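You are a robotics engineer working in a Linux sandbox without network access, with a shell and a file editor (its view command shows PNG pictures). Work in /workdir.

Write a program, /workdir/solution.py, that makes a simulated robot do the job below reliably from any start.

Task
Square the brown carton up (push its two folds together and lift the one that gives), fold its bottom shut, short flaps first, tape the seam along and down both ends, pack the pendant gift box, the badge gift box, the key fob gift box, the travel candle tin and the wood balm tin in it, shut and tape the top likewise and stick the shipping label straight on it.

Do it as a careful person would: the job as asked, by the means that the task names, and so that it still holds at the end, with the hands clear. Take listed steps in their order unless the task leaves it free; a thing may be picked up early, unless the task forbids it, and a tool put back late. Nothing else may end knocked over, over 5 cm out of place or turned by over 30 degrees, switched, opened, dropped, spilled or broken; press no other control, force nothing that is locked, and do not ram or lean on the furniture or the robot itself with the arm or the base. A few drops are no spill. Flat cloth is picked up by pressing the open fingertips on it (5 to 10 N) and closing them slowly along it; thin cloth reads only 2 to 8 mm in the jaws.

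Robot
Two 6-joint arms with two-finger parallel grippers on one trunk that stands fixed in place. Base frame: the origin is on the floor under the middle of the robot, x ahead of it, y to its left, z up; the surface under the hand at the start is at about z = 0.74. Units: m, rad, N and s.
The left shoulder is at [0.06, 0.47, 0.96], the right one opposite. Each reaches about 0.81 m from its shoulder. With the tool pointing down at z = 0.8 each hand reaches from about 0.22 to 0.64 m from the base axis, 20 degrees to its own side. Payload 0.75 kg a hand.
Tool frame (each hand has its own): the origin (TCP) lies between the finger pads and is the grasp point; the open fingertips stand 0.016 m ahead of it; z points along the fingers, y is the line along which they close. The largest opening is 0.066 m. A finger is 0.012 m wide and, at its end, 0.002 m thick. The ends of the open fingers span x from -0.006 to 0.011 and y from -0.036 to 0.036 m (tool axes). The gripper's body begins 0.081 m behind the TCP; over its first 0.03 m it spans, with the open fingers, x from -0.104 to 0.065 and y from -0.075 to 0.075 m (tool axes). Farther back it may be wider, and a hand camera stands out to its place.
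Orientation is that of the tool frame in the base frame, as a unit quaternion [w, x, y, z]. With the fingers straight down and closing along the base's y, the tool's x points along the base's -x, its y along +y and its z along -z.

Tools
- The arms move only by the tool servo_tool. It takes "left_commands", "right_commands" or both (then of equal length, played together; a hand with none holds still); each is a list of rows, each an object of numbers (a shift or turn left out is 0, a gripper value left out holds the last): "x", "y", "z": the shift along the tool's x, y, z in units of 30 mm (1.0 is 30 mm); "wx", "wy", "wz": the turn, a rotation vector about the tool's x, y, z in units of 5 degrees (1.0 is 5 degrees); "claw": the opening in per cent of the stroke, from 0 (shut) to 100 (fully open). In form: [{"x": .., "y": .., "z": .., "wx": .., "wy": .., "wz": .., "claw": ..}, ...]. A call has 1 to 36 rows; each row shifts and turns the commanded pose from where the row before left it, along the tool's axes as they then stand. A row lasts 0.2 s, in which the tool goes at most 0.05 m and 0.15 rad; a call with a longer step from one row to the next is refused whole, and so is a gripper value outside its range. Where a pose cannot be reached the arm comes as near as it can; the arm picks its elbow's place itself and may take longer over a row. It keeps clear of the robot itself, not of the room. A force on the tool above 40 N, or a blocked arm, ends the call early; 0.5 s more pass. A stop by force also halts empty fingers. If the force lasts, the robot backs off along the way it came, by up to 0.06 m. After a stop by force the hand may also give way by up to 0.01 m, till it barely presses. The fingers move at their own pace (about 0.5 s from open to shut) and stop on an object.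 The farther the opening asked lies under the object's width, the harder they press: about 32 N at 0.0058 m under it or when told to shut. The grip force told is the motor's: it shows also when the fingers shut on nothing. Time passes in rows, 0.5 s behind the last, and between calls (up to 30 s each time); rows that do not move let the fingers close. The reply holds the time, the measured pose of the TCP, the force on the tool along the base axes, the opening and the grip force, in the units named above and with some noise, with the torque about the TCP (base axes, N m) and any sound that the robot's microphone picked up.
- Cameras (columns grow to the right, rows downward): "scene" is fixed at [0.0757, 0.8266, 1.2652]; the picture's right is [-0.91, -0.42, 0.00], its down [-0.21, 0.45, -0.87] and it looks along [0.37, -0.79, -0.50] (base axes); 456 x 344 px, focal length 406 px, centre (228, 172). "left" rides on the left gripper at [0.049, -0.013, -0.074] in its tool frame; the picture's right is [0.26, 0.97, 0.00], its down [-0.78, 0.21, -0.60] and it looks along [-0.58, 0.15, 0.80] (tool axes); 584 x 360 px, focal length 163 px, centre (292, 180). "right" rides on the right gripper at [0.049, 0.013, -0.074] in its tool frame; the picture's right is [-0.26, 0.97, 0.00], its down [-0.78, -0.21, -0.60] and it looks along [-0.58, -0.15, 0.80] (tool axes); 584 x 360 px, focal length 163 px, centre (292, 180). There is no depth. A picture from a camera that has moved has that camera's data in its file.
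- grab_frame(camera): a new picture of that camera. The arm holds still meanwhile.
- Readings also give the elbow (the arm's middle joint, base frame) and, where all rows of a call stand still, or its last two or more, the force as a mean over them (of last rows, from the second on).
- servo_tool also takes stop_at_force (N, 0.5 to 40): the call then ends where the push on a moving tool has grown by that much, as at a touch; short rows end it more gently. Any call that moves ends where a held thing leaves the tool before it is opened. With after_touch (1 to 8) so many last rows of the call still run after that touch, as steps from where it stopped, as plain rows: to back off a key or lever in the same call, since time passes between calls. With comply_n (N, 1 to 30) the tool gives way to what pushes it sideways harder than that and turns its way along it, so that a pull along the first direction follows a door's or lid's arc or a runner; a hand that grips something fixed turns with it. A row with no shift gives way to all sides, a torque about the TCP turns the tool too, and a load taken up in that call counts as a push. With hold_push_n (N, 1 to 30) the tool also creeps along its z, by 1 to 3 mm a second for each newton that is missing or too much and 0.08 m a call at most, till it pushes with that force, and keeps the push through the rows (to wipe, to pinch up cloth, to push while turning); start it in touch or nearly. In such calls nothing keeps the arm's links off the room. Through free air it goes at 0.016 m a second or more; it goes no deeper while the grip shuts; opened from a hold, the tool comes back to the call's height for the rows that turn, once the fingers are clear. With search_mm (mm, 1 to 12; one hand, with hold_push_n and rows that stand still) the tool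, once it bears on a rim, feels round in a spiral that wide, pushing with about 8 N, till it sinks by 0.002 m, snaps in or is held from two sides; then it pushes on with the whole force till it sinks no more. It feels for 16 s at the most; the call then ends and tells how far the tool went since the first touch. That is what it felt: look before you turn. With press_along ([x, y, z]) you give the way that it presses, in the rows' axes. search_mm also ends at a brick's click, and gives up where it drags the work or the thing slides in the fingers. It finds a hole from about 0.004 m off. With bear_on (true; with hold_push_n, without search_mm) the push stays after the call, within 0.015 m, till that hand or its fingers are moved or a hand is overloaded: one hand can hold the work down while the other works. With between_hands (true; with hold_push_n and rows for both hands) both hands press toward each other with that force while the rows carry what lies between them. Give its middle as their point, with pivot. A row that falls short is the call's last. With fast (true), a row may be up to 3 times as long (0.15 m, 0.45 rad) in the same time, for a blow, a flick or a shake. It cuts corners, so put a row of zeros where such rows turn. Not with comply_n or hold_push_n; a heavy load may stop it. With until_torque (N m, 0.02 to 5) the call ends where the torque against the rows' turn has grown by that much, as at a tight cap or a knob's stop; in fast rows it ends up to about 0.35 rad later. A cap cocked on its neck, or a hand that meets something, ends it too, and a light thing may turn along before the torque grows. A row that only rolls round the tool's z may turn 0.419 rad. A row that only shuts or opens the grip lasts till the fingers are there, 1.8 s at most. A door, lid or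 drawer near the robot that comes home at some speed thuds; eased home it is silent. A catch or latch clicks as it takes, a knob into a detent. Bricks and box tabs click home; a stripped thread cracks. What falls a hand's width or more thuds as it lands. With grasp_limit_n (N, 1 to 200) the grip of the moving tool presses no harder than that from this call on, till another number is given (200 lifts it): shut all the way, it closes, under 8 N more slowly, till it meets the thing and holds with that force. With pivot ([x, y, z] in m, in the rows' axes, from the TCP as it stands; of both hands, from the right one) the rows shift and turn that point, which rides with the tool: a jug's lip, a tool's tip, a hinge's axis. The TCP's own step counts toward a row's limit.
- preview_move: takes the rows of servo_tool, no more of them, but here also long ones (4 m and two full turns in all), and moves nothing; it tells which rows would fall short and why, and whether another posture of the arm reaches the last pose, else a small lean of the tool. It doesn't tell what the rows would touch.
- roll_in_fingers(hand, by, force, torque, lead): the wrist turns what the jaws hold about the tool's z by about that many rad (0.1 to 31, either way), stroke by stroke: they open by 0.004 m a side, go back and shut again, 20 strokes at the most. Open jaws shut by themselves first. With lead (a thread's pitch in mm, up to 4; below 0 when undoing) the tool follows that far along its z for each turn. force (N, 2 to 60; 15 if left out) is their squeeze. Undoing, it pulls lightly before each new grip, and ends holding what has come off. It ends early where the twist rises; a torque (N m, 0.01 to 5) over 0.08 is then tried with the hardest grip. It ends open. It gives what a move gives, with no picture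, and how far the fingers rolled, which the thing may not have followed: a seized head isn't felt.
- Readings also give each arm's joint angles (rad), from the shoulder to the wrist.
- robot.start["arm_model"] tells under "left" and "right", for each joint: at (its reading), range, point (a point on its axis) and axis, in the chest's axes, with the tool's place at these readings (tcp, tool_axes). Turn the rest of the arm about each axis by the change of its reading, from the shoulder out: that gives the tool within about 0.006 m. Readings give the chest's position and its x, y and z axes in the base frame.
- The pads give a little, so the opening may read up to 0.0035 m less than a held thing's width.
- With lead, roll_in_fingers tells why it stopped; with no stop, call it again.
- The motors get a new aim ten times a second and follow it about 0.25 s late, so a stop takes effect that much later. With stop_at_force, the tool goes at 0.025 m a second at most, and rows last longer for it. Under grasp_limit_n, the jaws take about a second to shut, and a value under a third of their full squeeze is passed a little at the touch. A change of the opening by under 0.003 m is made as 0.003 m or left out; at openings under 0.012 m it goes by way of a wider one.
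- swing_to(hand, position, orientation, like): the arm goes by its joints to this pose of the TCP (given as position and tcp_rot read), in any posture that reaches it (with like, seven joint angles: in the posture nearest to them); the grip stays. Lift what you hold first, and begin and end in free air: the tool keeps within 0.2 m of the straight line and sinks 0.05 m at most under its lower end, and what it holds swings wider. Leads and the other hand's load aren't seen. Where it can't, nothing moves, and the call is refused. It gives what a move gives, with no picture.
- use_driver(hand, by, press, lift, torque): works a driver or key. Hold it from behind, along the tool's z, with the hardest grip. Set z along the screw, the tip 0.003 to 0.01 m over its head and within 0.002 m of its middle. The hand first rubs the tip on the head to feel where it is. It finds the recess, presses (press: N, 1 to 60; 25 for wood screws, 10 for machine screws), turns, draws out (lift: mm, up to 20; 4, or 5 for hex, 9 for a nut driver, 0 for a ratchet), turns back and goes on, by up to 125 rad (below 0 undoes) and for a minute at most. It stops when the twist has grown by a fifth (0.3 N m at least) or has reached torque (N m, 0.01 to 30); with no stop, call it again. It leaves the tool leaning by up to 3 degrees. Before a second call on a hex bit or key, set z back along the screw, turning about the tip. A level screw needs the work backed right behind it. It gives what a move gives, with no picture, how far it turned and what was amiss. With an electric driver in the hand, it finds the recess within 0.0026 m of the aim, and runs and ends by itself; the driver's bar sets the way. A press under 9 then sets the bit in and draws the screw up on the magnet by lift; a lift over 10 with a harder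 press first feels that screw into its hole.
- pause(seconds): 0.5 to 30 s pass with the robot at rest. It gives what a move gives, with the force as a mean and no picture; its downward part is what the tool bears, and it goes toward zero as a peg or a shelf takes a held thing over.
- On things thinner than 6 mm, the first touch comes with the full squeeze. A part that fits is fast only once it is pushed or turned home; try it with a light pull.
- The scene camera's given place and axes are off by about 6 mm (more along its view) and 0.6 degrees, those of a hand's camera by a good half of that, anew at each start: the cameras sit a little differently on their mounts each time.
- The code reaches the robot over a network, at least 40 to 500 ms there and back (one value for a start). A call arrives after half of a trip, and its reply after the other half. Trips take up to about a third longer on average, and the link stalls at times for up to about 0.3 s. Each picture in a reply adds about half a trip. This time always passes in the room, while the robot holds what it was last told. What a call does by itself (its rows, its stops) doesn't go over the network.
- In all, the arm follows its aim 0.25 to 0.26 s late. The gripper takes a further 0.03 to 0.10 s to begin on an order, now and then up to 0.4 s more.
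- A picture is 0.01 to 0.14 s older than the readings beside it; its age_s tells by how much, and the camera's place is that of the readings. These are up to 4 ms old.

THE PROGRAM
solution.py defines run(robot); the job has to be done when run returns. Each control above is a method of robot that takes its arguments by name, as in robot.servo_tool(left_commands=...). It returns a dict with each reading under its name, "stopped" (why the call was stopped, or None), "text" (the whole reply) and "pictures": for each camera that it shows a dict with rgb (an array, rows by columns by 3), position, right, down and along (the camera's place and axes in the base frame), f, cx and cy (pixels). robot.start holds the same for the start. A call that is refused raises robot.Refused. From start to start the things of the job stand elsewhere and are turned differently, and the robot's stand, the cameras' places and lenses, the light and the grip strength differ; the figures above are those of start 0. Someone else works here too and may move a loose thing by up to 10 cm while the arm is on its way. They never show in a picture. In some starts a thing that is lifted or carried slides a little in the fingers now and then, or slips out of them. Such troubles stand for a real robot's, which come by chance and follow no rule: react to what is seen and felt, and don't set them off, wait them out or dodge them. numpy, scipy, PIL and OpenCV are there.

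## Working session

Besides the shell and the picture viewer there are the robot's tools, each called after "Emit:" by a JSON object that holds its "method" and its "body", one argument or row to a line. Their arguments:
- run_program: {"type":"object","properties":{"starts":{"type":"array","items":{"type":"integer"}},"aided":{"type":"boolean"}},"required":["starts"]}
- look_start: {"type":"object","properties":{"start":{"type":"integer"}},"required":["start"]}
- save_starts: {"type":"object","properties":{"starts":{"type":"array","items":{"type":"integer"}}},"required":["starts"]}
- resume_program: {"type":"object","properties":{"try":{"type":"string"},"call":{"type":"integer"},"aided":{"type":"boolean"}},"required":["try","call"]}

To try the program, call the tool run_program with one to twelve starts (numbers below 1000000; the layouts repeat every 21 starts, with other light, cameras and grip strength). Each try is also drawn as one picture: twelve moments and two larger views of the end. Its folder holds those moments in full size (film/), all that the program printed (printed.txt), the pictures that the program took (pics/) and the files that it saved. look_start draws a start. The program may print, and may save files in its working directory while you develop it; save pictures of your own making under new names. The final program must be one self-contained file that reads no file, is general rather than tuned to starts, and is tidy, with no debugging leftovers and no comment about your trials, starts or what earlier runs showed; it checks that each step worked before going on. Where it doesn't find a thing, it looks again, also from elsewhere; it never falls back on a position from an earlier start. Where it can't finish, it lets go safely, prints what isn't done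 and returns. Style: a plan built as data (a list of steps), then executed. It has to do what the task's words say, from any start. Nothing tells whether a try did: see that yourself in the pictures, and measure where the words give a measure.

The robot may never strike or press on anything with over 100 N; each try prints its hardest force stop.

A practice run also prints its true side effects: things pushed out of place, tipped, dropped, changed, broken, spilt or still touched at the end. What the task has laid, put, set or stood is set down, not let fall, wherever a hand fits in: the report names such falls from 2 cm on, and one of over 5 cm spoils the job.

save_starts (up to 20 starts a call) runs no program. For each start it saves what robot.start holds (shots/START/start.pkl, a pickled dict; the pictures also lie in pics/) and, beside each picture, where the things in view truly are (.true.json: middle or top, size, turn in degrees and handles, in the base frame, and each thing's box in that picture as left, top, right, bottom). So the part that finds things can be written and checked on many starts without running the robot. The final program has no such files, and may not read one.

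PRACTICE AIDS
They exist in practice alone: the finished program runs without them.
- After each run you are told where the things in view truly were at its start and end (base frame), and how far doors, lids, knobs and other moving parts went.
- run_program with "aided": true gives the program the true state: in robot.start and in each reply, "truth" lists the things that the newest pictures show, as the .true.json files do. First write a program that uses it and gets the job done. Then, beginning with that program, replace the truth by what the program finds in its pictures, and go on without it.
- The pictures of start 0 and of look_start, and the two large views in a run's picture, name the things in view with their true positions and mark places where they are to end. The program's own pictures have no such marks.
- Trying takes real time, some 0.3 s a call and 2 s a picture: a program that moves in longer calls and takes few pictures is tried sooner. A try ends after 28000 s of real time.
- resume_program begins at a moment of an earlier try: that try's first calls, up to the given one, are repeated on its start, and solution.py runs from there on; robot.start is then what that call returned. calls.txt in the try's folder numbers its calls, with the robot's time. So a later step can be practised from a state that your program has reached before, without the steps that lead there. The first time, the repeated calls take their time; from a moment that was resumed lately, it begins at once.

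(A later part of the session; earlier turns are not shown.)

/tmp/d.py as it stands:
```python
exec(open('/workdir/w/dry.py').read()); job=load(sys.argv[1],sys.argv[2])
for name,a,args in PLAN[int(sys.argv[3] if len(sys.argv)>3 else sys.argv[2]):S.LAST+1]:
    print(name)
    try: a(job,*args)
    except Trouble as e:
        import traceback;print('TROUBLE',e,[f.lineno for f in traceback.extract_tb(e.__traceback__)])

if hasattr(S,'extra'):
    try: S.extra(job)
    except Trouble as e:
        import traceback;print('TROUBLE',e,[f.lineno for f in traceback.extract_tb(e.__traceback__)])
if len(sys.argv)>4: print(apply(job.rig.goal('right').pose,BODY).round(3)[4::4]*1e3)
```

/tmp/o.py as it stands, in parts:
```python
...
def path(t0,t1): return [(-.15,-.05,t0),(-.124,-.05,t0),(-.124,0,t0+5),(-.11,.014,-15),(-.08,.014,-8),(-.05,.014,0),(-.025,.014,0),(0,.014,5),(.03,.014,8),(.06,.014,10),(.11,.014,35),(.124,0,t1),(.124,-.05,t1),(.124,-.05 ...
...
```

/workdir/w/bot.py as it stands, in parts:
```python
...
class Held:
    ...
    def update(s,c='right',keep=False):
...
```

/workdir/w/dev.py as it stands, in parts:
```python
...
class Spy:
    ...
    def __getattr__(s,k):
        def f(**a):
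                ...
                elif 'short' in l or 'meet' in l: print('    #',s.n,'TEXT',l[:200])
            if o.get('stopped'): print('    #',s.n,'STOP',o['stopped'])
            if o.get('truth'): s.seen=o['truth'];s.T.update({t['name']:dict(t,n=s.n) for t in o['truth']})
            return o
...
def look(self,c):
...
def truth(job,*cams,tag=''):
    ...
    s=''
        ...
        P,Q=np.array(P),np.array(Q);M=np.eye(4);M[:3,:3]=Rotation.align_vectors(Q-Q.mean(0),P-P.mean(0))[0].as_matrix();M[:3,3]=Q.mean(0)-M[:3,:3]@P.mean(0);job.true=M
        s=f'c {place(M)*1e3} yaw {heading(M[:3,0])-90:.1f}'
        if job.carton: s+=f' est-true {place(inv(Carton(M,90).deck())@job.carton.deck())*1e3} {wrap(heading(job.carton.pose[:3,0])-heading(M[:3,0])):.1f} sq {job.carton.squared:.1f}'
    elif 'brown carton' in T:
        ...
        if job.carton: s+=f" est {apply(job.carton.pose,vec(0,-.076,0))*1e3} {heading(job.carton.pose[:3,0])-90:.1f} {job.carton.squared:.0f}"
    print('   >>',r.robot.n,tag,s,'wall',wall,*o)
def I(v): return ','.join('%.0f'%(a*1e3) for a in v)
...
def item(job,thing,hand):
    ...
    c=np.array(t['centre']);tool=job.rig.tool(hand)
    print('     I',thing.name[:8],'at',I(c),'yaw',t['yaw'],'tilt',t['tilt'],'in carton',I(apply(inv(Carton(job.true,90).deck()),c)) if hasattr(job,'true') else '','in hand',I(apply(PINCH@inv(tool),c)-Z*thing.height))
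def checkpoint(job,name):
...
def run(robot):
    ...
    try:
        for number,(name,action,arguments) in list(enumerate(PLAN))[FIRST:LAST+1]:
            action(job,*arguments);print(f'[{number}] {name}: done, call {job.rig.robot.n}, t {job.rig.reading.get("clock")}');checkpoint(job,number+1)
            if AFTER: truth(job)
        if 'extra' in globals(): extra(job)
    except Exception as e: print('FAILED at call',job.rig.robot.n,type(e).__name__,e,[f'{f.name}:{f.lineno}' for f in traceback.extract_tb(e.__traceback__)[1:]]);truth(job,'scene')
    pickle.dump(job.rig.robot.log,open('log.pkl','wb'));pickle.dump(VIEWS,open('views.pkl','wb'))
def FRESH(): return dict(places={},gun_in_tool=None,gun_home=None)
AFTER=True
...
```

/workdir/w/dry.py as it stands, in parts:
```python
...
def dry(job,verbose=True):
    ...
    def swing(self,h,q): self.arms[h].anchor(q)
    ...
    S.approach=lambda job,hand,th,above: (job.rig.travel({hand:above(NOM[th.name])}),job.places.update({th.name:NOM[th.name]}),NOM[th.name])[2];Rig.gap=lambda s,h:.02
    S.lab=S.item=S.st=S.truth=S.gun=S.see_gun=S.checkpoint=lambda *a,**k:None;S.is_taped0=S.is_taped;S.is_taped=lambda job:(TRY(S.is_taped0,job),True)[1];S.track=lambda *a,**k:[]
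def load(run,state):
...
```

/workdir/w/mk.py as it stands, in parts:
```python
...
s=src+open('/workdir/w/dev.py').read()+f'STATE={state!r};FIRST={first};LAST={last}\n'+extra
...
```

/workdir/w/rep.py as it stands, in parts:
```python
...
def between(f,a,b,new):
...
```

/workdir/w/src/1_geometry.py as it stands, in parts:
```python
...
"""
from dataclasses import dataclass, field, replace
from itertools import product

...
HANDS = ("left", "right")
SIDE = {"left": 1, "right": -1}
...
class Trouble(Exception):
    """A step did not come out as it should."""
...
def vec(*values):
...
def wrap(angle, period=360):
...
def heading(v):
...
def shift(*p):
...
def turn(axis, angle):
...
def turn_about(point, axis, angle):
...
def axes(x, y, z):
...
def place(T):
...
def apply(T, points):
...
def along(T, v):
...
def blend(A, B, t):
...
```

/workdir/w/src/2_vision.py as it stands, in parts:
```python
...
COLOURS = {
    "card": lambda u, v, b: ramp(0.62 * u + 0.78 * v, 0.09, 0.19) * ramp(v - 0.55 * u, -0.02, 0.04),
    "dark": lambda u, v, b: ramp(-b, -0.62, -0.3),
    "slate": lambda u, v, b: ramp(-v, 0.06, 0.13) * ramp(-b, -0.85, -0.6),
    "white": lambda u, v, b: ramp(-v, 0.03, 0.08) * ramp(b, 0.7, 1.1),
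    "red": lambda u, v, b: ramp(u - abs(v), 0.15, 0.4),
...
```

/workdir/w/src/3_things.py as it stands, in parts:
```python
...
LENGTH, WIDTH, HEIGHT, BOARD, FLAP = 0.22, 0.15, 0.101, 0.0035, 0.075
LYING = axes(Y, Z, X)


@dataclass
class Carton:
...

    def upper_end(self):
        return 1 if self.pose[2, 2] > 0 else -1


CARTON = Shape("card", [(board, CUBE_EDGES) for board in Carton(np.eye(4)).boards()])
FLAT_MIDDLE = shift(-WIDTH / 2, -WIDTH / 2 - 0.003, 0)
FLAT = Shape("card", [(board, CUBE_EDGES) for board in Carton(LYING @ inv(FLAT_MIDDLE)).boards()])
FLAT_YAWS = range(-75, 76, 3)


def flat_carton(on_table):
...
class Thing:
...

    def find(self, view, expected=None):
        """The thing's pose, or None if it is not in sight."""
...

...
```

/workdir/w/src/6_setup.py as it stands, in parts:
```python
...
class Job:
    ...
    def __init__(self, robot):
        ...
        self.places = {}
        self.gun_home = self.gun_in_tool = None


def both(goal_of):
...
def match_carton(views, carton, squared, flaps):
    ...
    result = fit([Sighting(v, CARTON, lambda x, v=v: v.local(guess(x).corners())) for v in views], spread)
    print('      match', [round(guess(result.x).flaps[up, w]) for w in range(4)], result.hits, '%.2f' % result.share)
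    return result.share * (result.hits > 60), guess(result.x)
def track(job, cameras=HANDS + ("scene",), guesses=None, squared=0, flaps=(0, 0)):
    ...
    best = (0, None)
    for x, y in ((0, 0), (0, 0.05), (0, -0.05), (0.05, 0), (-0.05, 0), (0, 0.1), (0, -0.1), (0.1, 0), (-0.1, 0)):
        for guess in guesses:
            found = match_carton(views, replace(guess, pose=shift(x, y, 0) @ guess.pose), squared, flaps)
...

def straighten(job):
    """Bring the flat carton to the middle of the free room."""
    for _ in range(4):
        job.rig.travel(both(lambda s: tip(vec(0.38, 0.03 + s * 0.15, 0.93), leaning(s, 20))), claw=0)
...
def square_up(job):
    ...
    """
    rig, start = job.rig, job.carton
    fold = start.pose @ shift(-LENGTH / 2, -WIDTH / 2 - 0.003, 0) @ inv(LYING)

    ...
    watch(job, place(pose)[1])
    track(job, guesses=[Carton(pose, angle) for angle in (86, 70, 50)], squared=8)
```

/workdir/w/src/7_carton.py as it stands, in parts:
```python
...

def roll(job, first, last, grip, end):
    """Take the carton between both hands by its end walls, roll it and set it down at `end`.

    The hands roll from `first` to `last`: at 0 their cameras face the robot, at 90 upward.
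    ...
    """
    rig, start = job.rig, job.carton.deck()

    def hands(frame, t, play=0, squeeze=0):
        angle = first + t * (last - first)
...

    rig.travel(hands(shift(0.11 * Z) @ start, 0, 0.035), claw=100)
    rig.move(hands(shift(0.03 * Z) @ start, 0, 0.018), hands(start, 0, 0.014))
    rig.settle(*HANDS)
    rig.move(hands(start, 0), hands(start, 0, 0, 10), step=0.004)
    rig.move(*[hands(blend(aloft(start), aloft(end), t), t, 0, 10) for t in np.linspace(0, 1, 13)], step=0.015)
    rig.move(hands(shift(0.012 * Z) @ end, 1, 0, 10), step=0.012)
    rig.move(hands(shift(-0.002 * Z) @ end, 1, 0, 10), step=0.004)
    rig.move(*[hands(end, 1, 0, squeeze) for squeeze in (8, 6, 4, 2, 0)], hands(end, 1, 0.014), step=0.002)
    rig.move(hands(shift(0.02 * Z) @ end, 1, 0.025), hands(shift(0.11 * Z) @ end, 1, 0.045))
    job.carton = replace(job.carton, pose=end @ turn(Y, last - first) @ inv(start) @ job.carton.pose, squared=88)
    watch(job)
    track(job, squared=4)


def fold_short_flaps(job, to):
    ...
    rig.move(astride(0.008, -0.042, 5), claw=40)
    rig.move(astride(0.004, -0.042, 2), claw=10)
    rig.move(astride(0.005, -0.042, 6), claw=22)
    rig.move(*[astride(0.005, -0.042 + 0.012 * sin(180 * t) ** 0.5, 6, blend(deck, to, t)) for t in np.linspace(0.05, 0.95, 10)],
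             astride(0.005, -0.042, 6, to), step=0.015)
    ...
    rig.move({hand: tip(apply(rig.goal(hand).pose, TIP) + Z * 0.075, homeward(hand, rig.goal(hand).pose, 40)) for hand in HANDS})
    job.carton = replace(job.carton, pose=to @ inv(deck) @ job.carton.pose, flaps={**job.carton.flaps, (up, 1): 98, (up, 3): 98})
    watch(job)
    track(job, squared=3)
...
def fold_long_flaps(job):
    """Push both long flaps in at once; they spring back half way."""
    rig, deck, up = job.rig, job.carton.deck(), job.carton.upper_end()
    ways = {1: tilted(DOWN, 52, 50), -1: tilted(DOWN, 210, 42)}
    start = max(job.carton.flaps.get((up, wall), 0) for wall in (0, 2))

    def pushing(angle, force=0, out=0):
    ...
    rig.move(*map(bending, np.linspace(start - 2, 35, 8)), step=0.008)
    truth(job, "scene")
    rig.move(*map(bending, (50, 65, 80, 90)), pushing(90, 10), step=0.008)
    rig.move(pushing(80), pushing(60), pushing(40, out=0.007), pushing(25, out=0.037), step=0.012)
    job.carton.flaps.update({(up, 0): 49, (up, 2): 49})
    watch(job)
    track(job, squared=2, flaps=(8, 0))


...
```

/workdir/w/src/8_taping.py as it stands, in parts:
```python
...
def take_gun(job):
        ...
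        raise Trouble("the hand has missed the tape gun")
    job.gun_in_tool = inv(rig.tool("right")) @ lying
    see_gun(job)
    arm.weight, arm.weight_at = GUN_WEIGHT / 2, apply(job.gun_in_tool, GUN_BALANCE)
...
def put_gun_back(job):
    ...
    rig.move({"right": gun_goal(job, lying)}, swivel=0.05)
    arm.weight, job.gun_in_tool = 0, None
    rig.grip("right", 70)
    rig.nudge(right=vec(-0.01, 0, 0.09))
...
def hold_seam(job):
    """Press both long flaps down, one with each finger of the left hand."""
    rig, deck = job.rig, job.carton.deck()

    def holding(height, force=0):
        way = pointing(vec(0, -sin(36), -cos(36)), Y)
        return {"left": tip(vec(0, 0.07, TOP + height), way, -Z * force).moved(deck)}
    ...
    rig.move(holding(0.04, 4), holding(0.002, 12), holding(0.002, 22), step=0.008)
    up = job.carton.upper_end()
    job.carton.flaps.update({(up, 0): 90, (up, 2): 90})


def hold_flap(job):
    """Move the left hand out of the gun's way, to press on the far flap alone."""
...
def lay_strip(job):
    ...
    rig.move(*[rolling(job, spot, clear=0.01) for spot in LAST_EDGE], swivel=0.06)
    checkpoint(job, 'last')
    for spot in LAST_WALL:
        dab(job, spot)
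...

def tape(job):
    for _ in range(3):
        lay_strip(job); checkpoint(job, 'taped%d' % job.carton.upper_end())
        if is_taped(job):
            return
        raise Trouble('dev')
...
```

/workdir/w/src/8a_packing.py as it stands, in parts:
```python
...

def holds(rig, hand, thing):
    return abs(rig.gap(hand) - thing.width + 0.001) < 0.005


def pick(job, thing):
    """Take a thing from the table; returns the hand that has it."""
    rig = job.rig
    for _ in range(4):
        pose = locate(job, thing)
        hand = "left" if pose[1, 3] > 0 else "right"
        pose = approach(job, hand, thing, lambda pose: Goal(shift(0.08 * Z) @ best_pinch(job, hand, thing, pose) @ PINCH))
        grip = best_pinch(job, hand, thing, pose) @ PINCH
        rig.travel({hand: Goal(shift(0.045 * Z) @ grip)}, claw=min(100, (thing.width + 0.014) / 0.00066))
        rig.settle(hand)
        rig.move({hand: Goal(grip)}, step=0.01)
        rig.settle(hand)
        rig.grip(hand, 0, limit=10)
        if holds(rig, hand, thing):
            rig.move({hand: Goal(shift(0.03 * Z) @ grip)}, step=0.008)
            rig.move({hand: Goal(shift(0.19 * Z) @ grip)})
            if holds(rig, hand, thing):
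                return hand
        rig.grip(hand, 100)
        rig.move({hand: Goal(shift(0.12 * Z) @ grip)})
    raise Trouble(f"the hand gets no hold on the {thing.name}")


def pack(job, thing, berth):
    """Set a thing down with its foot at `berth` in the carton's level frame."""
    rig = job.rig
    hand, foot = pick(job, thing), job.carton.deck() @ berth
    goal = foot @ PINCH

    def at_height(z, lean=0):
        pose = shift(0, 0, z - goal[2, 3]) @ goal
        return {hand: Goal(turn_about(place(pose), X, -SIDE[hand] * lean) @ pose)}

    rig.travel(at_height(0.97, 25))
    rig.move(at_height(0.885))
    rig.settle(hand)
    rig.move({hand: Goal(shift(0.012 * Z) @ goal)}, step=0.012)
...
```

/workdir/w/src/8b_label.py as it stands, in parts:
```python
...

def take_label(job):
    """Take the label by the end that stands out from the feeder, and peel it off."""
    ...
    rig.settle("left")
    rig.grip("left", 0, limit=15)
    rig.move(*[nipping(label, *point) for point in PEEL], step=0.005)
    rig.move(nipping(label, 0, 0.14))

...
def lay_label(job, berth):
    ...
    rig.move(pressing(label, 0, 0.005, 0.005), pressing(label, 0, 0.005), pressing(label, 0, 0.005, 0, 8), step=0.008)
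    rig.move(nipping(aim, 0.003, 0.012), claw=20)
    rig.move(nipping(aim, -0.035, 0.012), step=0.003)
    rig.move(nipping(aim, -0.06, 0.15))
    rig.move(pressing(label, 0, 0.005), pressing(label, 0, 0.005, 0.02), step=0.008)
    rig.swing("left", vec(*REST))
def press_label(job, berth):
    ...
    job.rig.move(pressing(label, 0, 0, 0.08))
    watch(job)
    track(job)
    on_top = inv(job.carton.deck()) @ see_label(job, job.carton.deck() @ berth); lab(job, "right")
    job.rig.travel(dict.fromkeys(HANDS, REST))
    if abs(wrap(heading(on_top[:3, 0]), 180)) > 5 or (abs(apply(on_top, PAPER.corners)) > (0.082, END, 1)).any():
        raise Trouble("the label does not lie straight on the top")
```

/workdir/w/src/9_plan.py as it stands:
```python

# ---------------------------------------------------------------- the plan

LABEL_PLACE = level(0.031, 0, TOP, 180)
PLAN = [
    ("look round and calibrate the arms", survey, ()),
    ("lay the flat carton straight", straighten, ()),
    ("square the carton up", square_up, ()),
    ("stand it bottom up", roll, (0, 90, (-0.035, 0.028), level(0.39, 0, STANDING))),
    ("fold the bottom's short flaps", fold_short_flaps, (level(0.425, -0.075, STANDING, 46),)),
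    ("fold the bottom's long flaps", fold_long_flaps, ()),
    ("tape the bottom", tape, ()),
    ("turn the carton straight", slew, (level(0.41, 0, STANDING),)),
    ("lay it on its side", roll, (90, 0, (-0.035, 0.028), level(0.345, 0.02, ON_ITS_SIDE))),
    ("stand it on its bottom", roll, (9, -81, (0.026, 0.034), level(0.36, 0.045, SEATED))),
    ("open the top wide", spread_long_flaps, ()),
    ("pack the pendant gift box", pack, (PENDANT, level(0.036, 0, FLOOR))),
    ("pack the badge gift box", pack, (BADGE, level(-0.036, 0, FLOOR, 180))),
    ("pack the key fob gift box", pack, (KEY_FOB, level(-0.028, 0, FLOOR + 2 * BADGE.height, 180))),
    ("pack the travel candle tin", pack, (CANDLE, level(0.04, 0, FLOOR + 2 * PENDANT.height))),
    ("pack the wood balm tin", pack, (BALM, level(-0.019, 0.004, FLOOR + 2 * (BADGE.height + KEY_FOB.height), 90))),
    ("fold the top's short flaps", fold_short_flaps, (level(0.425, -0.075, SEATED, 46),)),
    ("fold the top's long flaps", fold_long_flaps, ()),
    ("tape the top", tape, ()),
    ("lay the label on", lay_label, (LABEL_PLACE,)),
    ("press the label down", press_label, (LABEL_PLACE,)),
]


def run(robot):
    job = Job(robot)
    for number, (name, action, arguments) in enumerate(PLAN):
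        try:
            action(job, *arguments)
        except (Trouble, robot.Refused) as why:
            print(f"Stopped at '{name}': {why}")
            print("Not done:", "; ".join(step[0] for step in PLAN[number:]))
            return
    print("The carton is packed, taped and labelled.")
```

View /workdir/w/a.png

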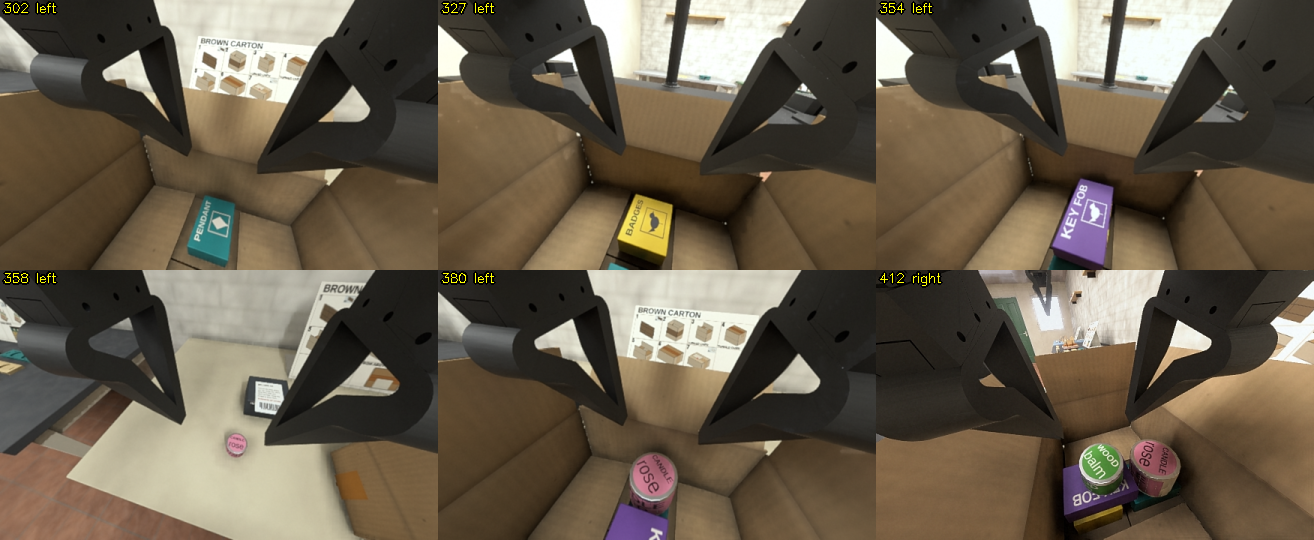

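```bash
cd /workdir; python3 - <<'E'
import sys;sys.path.insert(0,'/workdir/w');from rep import *
rep('1_','from dataclasses import dataclass, field, replace\n','from contextlib import suppress\nfrom dataclasses import dataclass, field, replace\nfrom functools import partial\n')
rep('3_','''    def find(self''','''    def shows(self, view, pose):
        """Whether the thing's colour fills its outline at this pose."""
        shape = self.shapes[0]
        mask = shape.draw(view, view.local(apply(pose, shape.corners)))
        print('   shows %.2f' % ((COLOURS[shape.colour](view.u, view.v, view.bright) * mask).sum() / (mask.sum() + 1)), end='')
        return (COLOURS[shape.colour](view.u, view.v, view.bright) * mask).sum() > 0.25 * mask.sum()

    def find(self''','''    def upper_end(self):
        return 1 if self.pose[2, 2] > 0 else -1
''','''    def upper_end(self):
        return 1 if self.pose[2, 2] > 0 else -1

    def long_flaps(self):
        return np.array([self.flaps.get((self.upper_end(), wall), 0) for wall in (0, 2)])

    def folded(self, walls, angle):
        """The carton with the upper flaps of these walls at this angle."""
        return replace(self, flaps={**self.flaps, **{(self.upper_end(), wall): angle for wall in walls}})
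''','''LYING = axes(Y, Z, X)
''','''LYING = axes(Y, Z, X)
LONG, SHORT = (0, 2), (1, 3)
''','for wall in (0, 2)])','for wall in LONG])')
rep('6_','''        self.gun_home = self.gun_in_tool = None
''','''        self.gun_home = self.gun_in_tool = None
        self.put_back = {}
''','''    for x, y in ((0, 0), (0, 0.05), (0, -0.05), (0.05, 0), (-0.05, 0), (0, 0.1), (0, -0.1), (0.1, 0), (-0.1, 0)):
''','''    for x, y in sorted(product(np.linspace(-0.1, 0.1, 5), repeat=2), key=norm)[:21]:
''','''    rig, start = job.rig, job.carton
    fold =''','''    straighten(job)
    rig, start = job.rig, job.carton
    fold =''','''    track(job, guesses=[Carton(pose, angle) for angle in (86, 70, 50)], squared=8)
''','''    track(job, guesses=[Carton(pose, angle) for angle in (86, 70, 50)], squared=8)
    if job.carton.squared < 65:
        raise Trouble("the walls have sprung back")
''',"    print('      match', [round(guess(result.x).flaps[up, w]) for w in range(4)], result.hits, '%.2f' % result.share)","    print(' m%.2f' % result.share, end='')")
rep('7_','''def roll(job, first, last, grip, end):
    """Take the carton between both hands by its end walls, roll it and set it down at `end`.
''','''def roll(job, first, last, grip, end, top):
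    """Take the carton between both hands by its end walls, and set it down at `end` with its top facing `top`.
''','''    rig, start = job.rig, job.carton.deck()

    def hands(frame, t''','''    rig, before, start = job.rig, job.carton, job.carton.deck()

    def done():
        return along(job.carton.pose, Z) @ top > 0.7

    def hands(frame, t''','''    rig.travel(hands(shift(0.11 * Z) @ start, 0, 0.035), claw=100)
''','''    if done():
        return
    rig.travel(hands(shift(0.11 * Z) @ start, 0, 0.035), claw=100)
''','''    rig.move(*[hands(blend(aloft(start), aloft(end), t), t, 0, 10) for t in np.linspace(0, 1, 13)], step=0.015)
''','''    try:
        rig.move(*[hands(blend(aloft(start), aloft(end), t), t, 0, 10) for t in np.linspace(0, 1, 13)], step=0.015)
    except Blocked:
        rig.move(hands(aloft(start), 0, 0, 10), hands(start, 0, 0, 10), step=0.01)
        raise
''','''    job.carton = replace(job.carton, pose=end @ turn(Y, last - first) @ inv(start) @ job.carton.pose, squared=88)
    watch(job)
    track(job, squared=4)
''','''    job.carton = replace(before, pose=end @ turn(Y, last - first) @ inv(start) @ before.pose, squared=88)
    watch(job)
    track(job, guesses=[job.carton, before], squared=4)
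    if not done():
        raise Trouble("the carton has slipped from the hands")
''','''    rig, deck = job.rig, job.carton.deck()
    up = job.carton.upper_end()

    def pushing(angle, radius, tilt''','''    rig, deck = job.rig, job.carton.deck()

    def pushing(angle, radius, tilt''','''    rig.move(astride(0.004, -0.042, 2), claw=10)
''','''    rig.move(astride(0.004, -0.042, 2), claw=10)
    print('   crease', [(round(rig.gap(h) * 1e3, 1), rig.reading[h + '_grip_force']) for h in HANDS], end='')
''','''    job.carton = replace(job.carton, pose=to @ inv(deck) @ job.carton.pose, flaps={**job.carton.flaps, (up, 1): 98, (up, 3): 98})
''','''    job.carton = replace(job.carton.folded(SHORT, 98), pose=to @ inv(deck) @ job.carton.pose)
''','''    rig, deck, up = job.rig, job.carton.deck(), job.carton.upper_end()
''','''    rig, deck, start = job.rig, job.carton.deck(), min(job.carton.long_flaps().max(), 10)
''','''    start = max(job.carton.flaps.get((up, wall), 0) for wall in (0, 2))
''','','''    truth(job, "scene")
''','','''    job.carton.flaps.update({(up, 0): 49, (up, 2): 49})
    watch(job)
    track(job, squared=2, flaps=(8, 0))
''','''    job.carton = job.carton.folded(LONG, 49)
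    watch(job)
    track(job, squared=2, flaps=(8, 0))
    if job.carton.long_flaps().min() < 35:
        raise Trouble("a long flap still stands up")
''','''    up = job.carton.upper_end()
    job.carton.flaps.update({(up, 0): -40, (up, 2): -40})
    watch(job)
    track(job, flaps=(12, 0))
''','''    job.carton = job.carton.folded(LONG, -40)
    watch(job)
    track(job, flaps=(12, 0))
    if job.carton.long_flaps().max() > -22:
        raise Trouble("a long flap still stands up")
''')
rep('8_','''    up = job.carton.upper_end()
    job.carton.flaps.update({(up, 0): 90, (up, 2): 90})
''','''    print('   seam', (rig.miss("left") * 1e3).round(), end='')
    if abs(rig.miss("left")[2]) > 0.012:
        raise Trouble("the long flaps do not lie flat")
''','''    checkpoint(job, 'last')
''','','''    job.gun_in_tool = inv(rig.tool("right")) @ lying
''','''    job.gun_in_tool, job.put_back["right"] = inv(rig.tool("right")) @ lying, put_gun_back
''','''    arm.weight, job.gun_in_tool = 0, None
''','''    arm.weight = 0
    job.put_back.clear()
''','''    watch(job)
    views = track(job, HANDS, flaps=(5, 0))
''','''    watch(job)
    views = track(job, HANDS, [job.carton.folded(LONG, angle) for angle in (90, 49)], flaps=(5, 0))
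    if job.carton.long_flaps().min() < 80:
        return False
''')
between('8_','def tape(job):',None,'''def tape(job):
    lay_strip(job)
    if not is_taped(job):
        raise Trouble("the tape does not stick all the way")
''')
between('8a','def holds',None,'''def holds(rig, hand, thing):
    return abs(rig.gap(hand) - thing.width + 0.001) < 0.005


def set_back(job, hand, grip):
    job.rig.nudge(**{hand: Z * max(0, 0.96 - place(job.rig.goal(hand).pose)[2])})
    job.rig.travel({hand: Goal(shift(0.19 * Z) @ grip)})
    job.rig.move({hand: Goal(grip)}, step=0.012)


def pick(job, thing):
    """Take a thing from the table; returns the hand that has it."""
    rig = job.rig
    hand = "left" if locate(job, thing)[1, 3] > 0 else "right"
    pose = approach(job, hand, thing, lambda pose: Goal(shift(0.08 * Z) @ best_pinch(job, hand, thing, pose) @ PINCH))
    grip = best_pinch(job, hand, thing, pose) @ PINCH
    rig.travel({hand: Goal(shift(0.045 * Z) @ grip)}, claw=min(100, (thing.width + 0.014) / 0.00066))
    rig.settle(hand)
    rig.move({hand: Goal(grip)}, step=0.01)
    rig.settle(hand)
    rig.grip(hand, 0, limit=10)
    if not holds(rig, hand, thing):
        raise Trouble(f"the hand has missed the {thing.name}")
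    job.put_back[hand] = partial(set_back, hand=hand, grip=grip)
    rig.move({hand: Goal(shift(0.03 * Z) @ grip)}, step=0.008)
    rig.move({hand: Goal(shift(0.19 * Z) @ grip)})
    return hand


def pack(job, thing, berth):
    """Set a thing down with its foot at `berth` in the carton's level frame."""
    rig = job.rig
    hand, foot = pick(job, thing), job.carton.deck() @ berth
    goal = foot @ PINCH

    def at_height(z, lean=0):
        pose = shift(0, 0, z - goal[2, 3]) @ goal
        return {hand: Goal(turn_about(place(pose), X, -SIDE[hand] * lean) @ pose)}

    rig.travel(at_height(0.97, 25))
    if not holds(rig, hand, thing):
        raise Trouble(f"the {thing.name} has slipped from the hand")
    rig.move(at_height(0.885))
    rig.settle(hand)
    rig.move({hand: Goal(shift(0.012 * Z) @ goal)}, step=0.012)
    rig.settle(hand)
    rig.move({hand: Goal(shift(-0.002 * Z) @ goal)}, step=0.004)
    rig.grip(hand, min(100, (thing.width + 0.01) / 0.00066))
    job.put_back.clear()
    job.places[thing.name] = None
    rig.move(at_height(0.885), step=0.012)
    packed = thing.shows(rig.look(hand), foot @ shift(0, 0, thing.height)); item(job, thing, hand)
    rig.move(at_height(0.97, 25))
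    rig.travel({hand: REST}, claw=100)
    if not packed:
        raise Trouble(f"the {thing.name} is not in its place in the carton")
''')
rep('8b','''    rig.grip("left", 0, limit=15)
''','''    rig.grip("left", 0, limit=15)
    job.put_back["left"] = partial(return_label, label=label)
''','''def take_label(job):''','''def slide_out(job, label):
    """Open the left hand a little and draw it from under the label."""
    job.rig.move(nipping(label, 0.003, 0.012), claw=20, grasp_limit_n=200)
    job.put_back.clear()
    job.rig.move(nipping(label, -0.035, 0.012), step=0.003)
    job.rig.move(nipping(label, -0.06, 0.15))


def return_label(job, label):
    job.rig.nudge(left=Z * 0.08)
    job.rig.travel(nipping(label, 0, 0.14))
    job.rig.move(*[nipping(label, *point) for point in reversed(PEEL)], step=0.005)
    slide_out(job, label)


def take_label(job):''','''    rig.move(nipping(aim, 0.003, 0.012), claw=20)
    rig.move(nipping(aim, -0.035, 0.012), step=0.003)
    rig.move(nipping(aim, -0.06, 0.15))
''','''    slide_out(job, aim)
''')
open('/workdir/w/src/9_plan.py','w').write('''

# ---------------------------------------------------------------- the plan

LABEL_PLACE = level(0.031, 0, TOP, 180)
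PLAN = [
    ("look round and calibrate the arms", survey),
    ("square the carton up", square_up),
    ("stand it bottom up", roll, 0, 90, (-0.035, 0.028), level(0.39, 0, STANDING), -Z),
    ("fold the bottom's short flaps", fold_short_flaps, level(0.425, -0.075, STANDING, 46)),
    ("fold the bottom's long flaps", fold_long_flaps),
    ("tape the bottom", tape),
    ("turn the carton straight", slew, level(0.41, 0, STANDING)),
    ("lay it on its side", roll, 90, 0, (-0.035, 0.028), level(0.345, 0.02, ON_ITS_SIDE), X),
    ("stand it on its bottom", roll, 9, -81, (0.026, 0.034), level(0.36, 0.045, SEATED), Z),
    ("open the top wide", spread_long_flaps),
    ("pack the pendant gift box", pack, PENDANT, level(0.036, 0, FLOOR)),
    ("pack the badge gift box", pack, BADGE, level(-0.036, 0, FLOOR, 180)),
    ("pack the key fob gift box", pack, KEY_FOB, level(-0.028, 0, FLOOR + 2 * BADGE.height, 180)),
    ("pack the travel candle tin", pack, CANDLE, level(0.04, 0, FLOOR + 2 * PENDANT.height)),
    ("pack the wood balm tin", pack, BALM, level(-0.019, 0.004, FLOOR + 2 * (BADGE.height + KEY_FOB.height), 90)),
    ("fold the top's short flaps", fold_short_flaps, level(0.425, -0.075, SEATED, 46)),
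    ("fold the top's long flaps", fold_long_flaps),
    ("tape the top", tape),
    ("lay the label on", lay_label, LABEL_PLACE),
    ("press the label down", press_label, LABEL_PLACE),
]


def withdraw(job, hand):
    """Open a hand where it is, lift it clear of the work and bring it to rest."""
    rig = job.rig
    rig.arms[hand].weight = 0
    rig.swing(hand, rig.joints(hand))
    rig.grip(hand, 100)
    with suppress(Trouble):
        rig.nudge(**{hand: along(rig.goal(hand).pose, -0.015 * Z)})
        while rig.goal(hand).pose[2, 3] < 1:
            rig.nudge(**{hand: 0.04 * Z})
    rig.swing(hand, vec(*REST))


def let_go(job):
    """Put back what the hands hold, and bring them clear; a hand that holds nothing goes first."""
    put_back = {hand: way for hand, way in job.put_back.items() if way is not None}
    for hand in sorted(HANDS, key=lambda hand: hand in put_back):
        with suppress(Trouble, job.rig.robot.Refused):
            if hand in put_back:
                put_back[hand](job)
        with suppress(Trouble, job.rig.robot.Refused):
            withdraw(job, hand)
    job.put_back.clear()


def carry_out(job, name, action, *arguments):
    """Try a step up to three times; tells whether it worked."""
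    for attempt in range(3):
        try:
            if attempt and job.carton is not None and job.carton.squared > 30:
                watch(job)
                track(job, squared=3, flaps=(8, 0))
            action(job, *arguments)
            return True
        except (Trouble, job.rig.robot.Refused) as why:
            print(f"Could not {name}: {why}."); failed(job, why)
            let_go(job)
    return False


def run(robot):
    job = Job(robot)
    for number, step in enumerate(PLAN):
        if not carry_out(job, *step):
            print("Not done:", "; ".join(name for name, *_ in PLAN[number:]))
            return
    print("The carton is packed, taped and labelled.")
''')
rep('9_','''    put_back = {hand: way for hand, way in job.put_back.items() if way is not None}
''','''    put_back = dict(job.put_back)
''')
rep('dev.py','''        for number,(name,action,arguments) in list(enumerate(PLAN))[FIRST:LAST+1]:
            action(job,*arguments);print(f'[{number}] {name}: done, call {job.rig.robot.n}, t {job.rig.reading.get("clock")}');checkpoint(job,number+1)
            if AFTER: truth(job)
''','''        for number,step in list(enumerate(PLAN))[FIRST:LAST+1]:
            if not carry_out(job,*step): print('GAVE UP');break
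            print(f' [{number}]',end='');checkpoint(job,number+1)
            if AFTER and step[1] not in (pack,lay_label): truth(job)
''',"def FRESH(): return dict(places={},","""def failed(job,e):
    print('   FAILED at call',job.rig.robot.n,[f'{f.name}:{f.lineno}' for f in traceback.extract_tb(e.__traceback__)[1:]]);truth(job,'scene')
def FRESH(): return dict(put_back={},places={},""","""    print('   >>',r.robot.n,tag,s,'wall',wall,*o)""","""    print(' >>',r.robot.n,tag,s,'w',wall,*[a for a in o if not a.endswith((' 90',' 97',' 98'))])""","""s=f'c {place(M)*1e3} yaw {heading(M[:3,0])-90:.1f}'""","""s=f'c {I(place(M))} y{heading(M[:3,0])-90:.0f}'""","""s+=f' est-true {place(inv(Carton(M,90).deck())@job.carton.deck())*1e3} {wrap(heading(job.carton.pose[:3,0])-heading(M[:3,0])):.1f} sq {job.carton.squared:.1f}'""","""s+=f' e {I(place(inv(Carton(M,90).deck())@job.carton.deck()))} {wrap(heading(job.carton.pose[:3,0])-heading(M[:3,0])):.1f}'""",
"""            if o.get('truth'): s.seen""","""            for t in o.get('truth') or ():
                p=s.T.get(t['name'])
                if p and 'carton' not in t['name'] and 'leaflet' not in t['name'] and t['centre'][2]<p['centre'][2]+.003>t['centre'][2]-.003>p['centre'][2]-.006 and (t['centre'][2]<.765 or 'feeder' in t['name']) and norm(np.subtract(p['centre'],t['centre']))>.006: print('    # MOVED',t['name'][:9],p['n'],I(p['centre']),p['yaw'],'->',s.n,I(t['centre']),t['yaw'])
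            if o.get('truth'): s.seen""","""print('    #',s.n,'STOP',o['stopped'])""","""print('    #',s.n,'STOP',o['stopped'][11:85])""",
"""print('     I',thing.name[:8],'at',I(c),'yaw',t['yaw'],'tilt',t['tilt'],'in carton',I(apply(inv(Carton(job.true,90).deck()),c)) if hasattr(job,'true') else '','in hand',I(apply(PINCH@inv(tool),c)-Z*thing.height))""","""print(' I',thing.name[:5],'t',t['tilt'],I(apply(inv(Carton(job.true,90).deck()),c)) if hasattr(job,'true') else '',end='')""")
E
sed -i 's/^for name,a,args in/for name,a,*args in/' /tmp/d.py; sed -i 's/S.lab=S.item=/Thing.shows=lambda *a:True;S.lab=S.item=/' w/dry.py
python3 w/mk.py 19 </dev/null;  ONLY=4 SKIP="box tin gun shipp" python3 /tmp/d.py 082 3 2 | grep -v "line" | cut -c1-150
```

```text
stand it bottom up
fold the bottom's short flaps
fold the bottom's long flaps
tape the bottom
turn the carton straight
lay it on its side
stand it on its bottom
open the top wide
pack the pendant gift box
pack the badge gift box
pack the key fob gift box
pack the travel candle tin
pack the wood balm tin
fold the top's short flaps
   crease [(20.0, 25.5), (20.0, 0.0)]fold the top's long flaps
tape the top
lay the label on
   feeder 1.00   hanging [0. 0. 0. 0.] 1.00
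press the label down
   lying [0. 0. 0.] 1.00
   lying [0. 0. 0.] 1.00
```

```bash
cd /workdir; ls w/src; wc -l w/src/* solution.py; ls runs | tail -5
```

```text
1_geometry.py
2_vision.py
3_things.py
4_calibration.py
5_motion.py
6_setup.py
7_carton.py
8_taping.py
8a_packing.py
8b_label.py
9_plan.py
   177 w/src/1_geometry.py
   227 w/src/2_vision.py
   139 w/src/3_things.py
    50 w/src/4_calibration.py
   218 w/src/5_motion.py
   210 w/src/6_setup.py
   157 w/src/7_carton.py
   235 w/src/8_taping.py
    86 w/src/8a_packing.py
   120 w/src/8b_label.py
    76 w/src/9_plan.py
  1806 solution.py
  3501 total
084_start4
085_start4
086_start4
087_start4
088_start4
```

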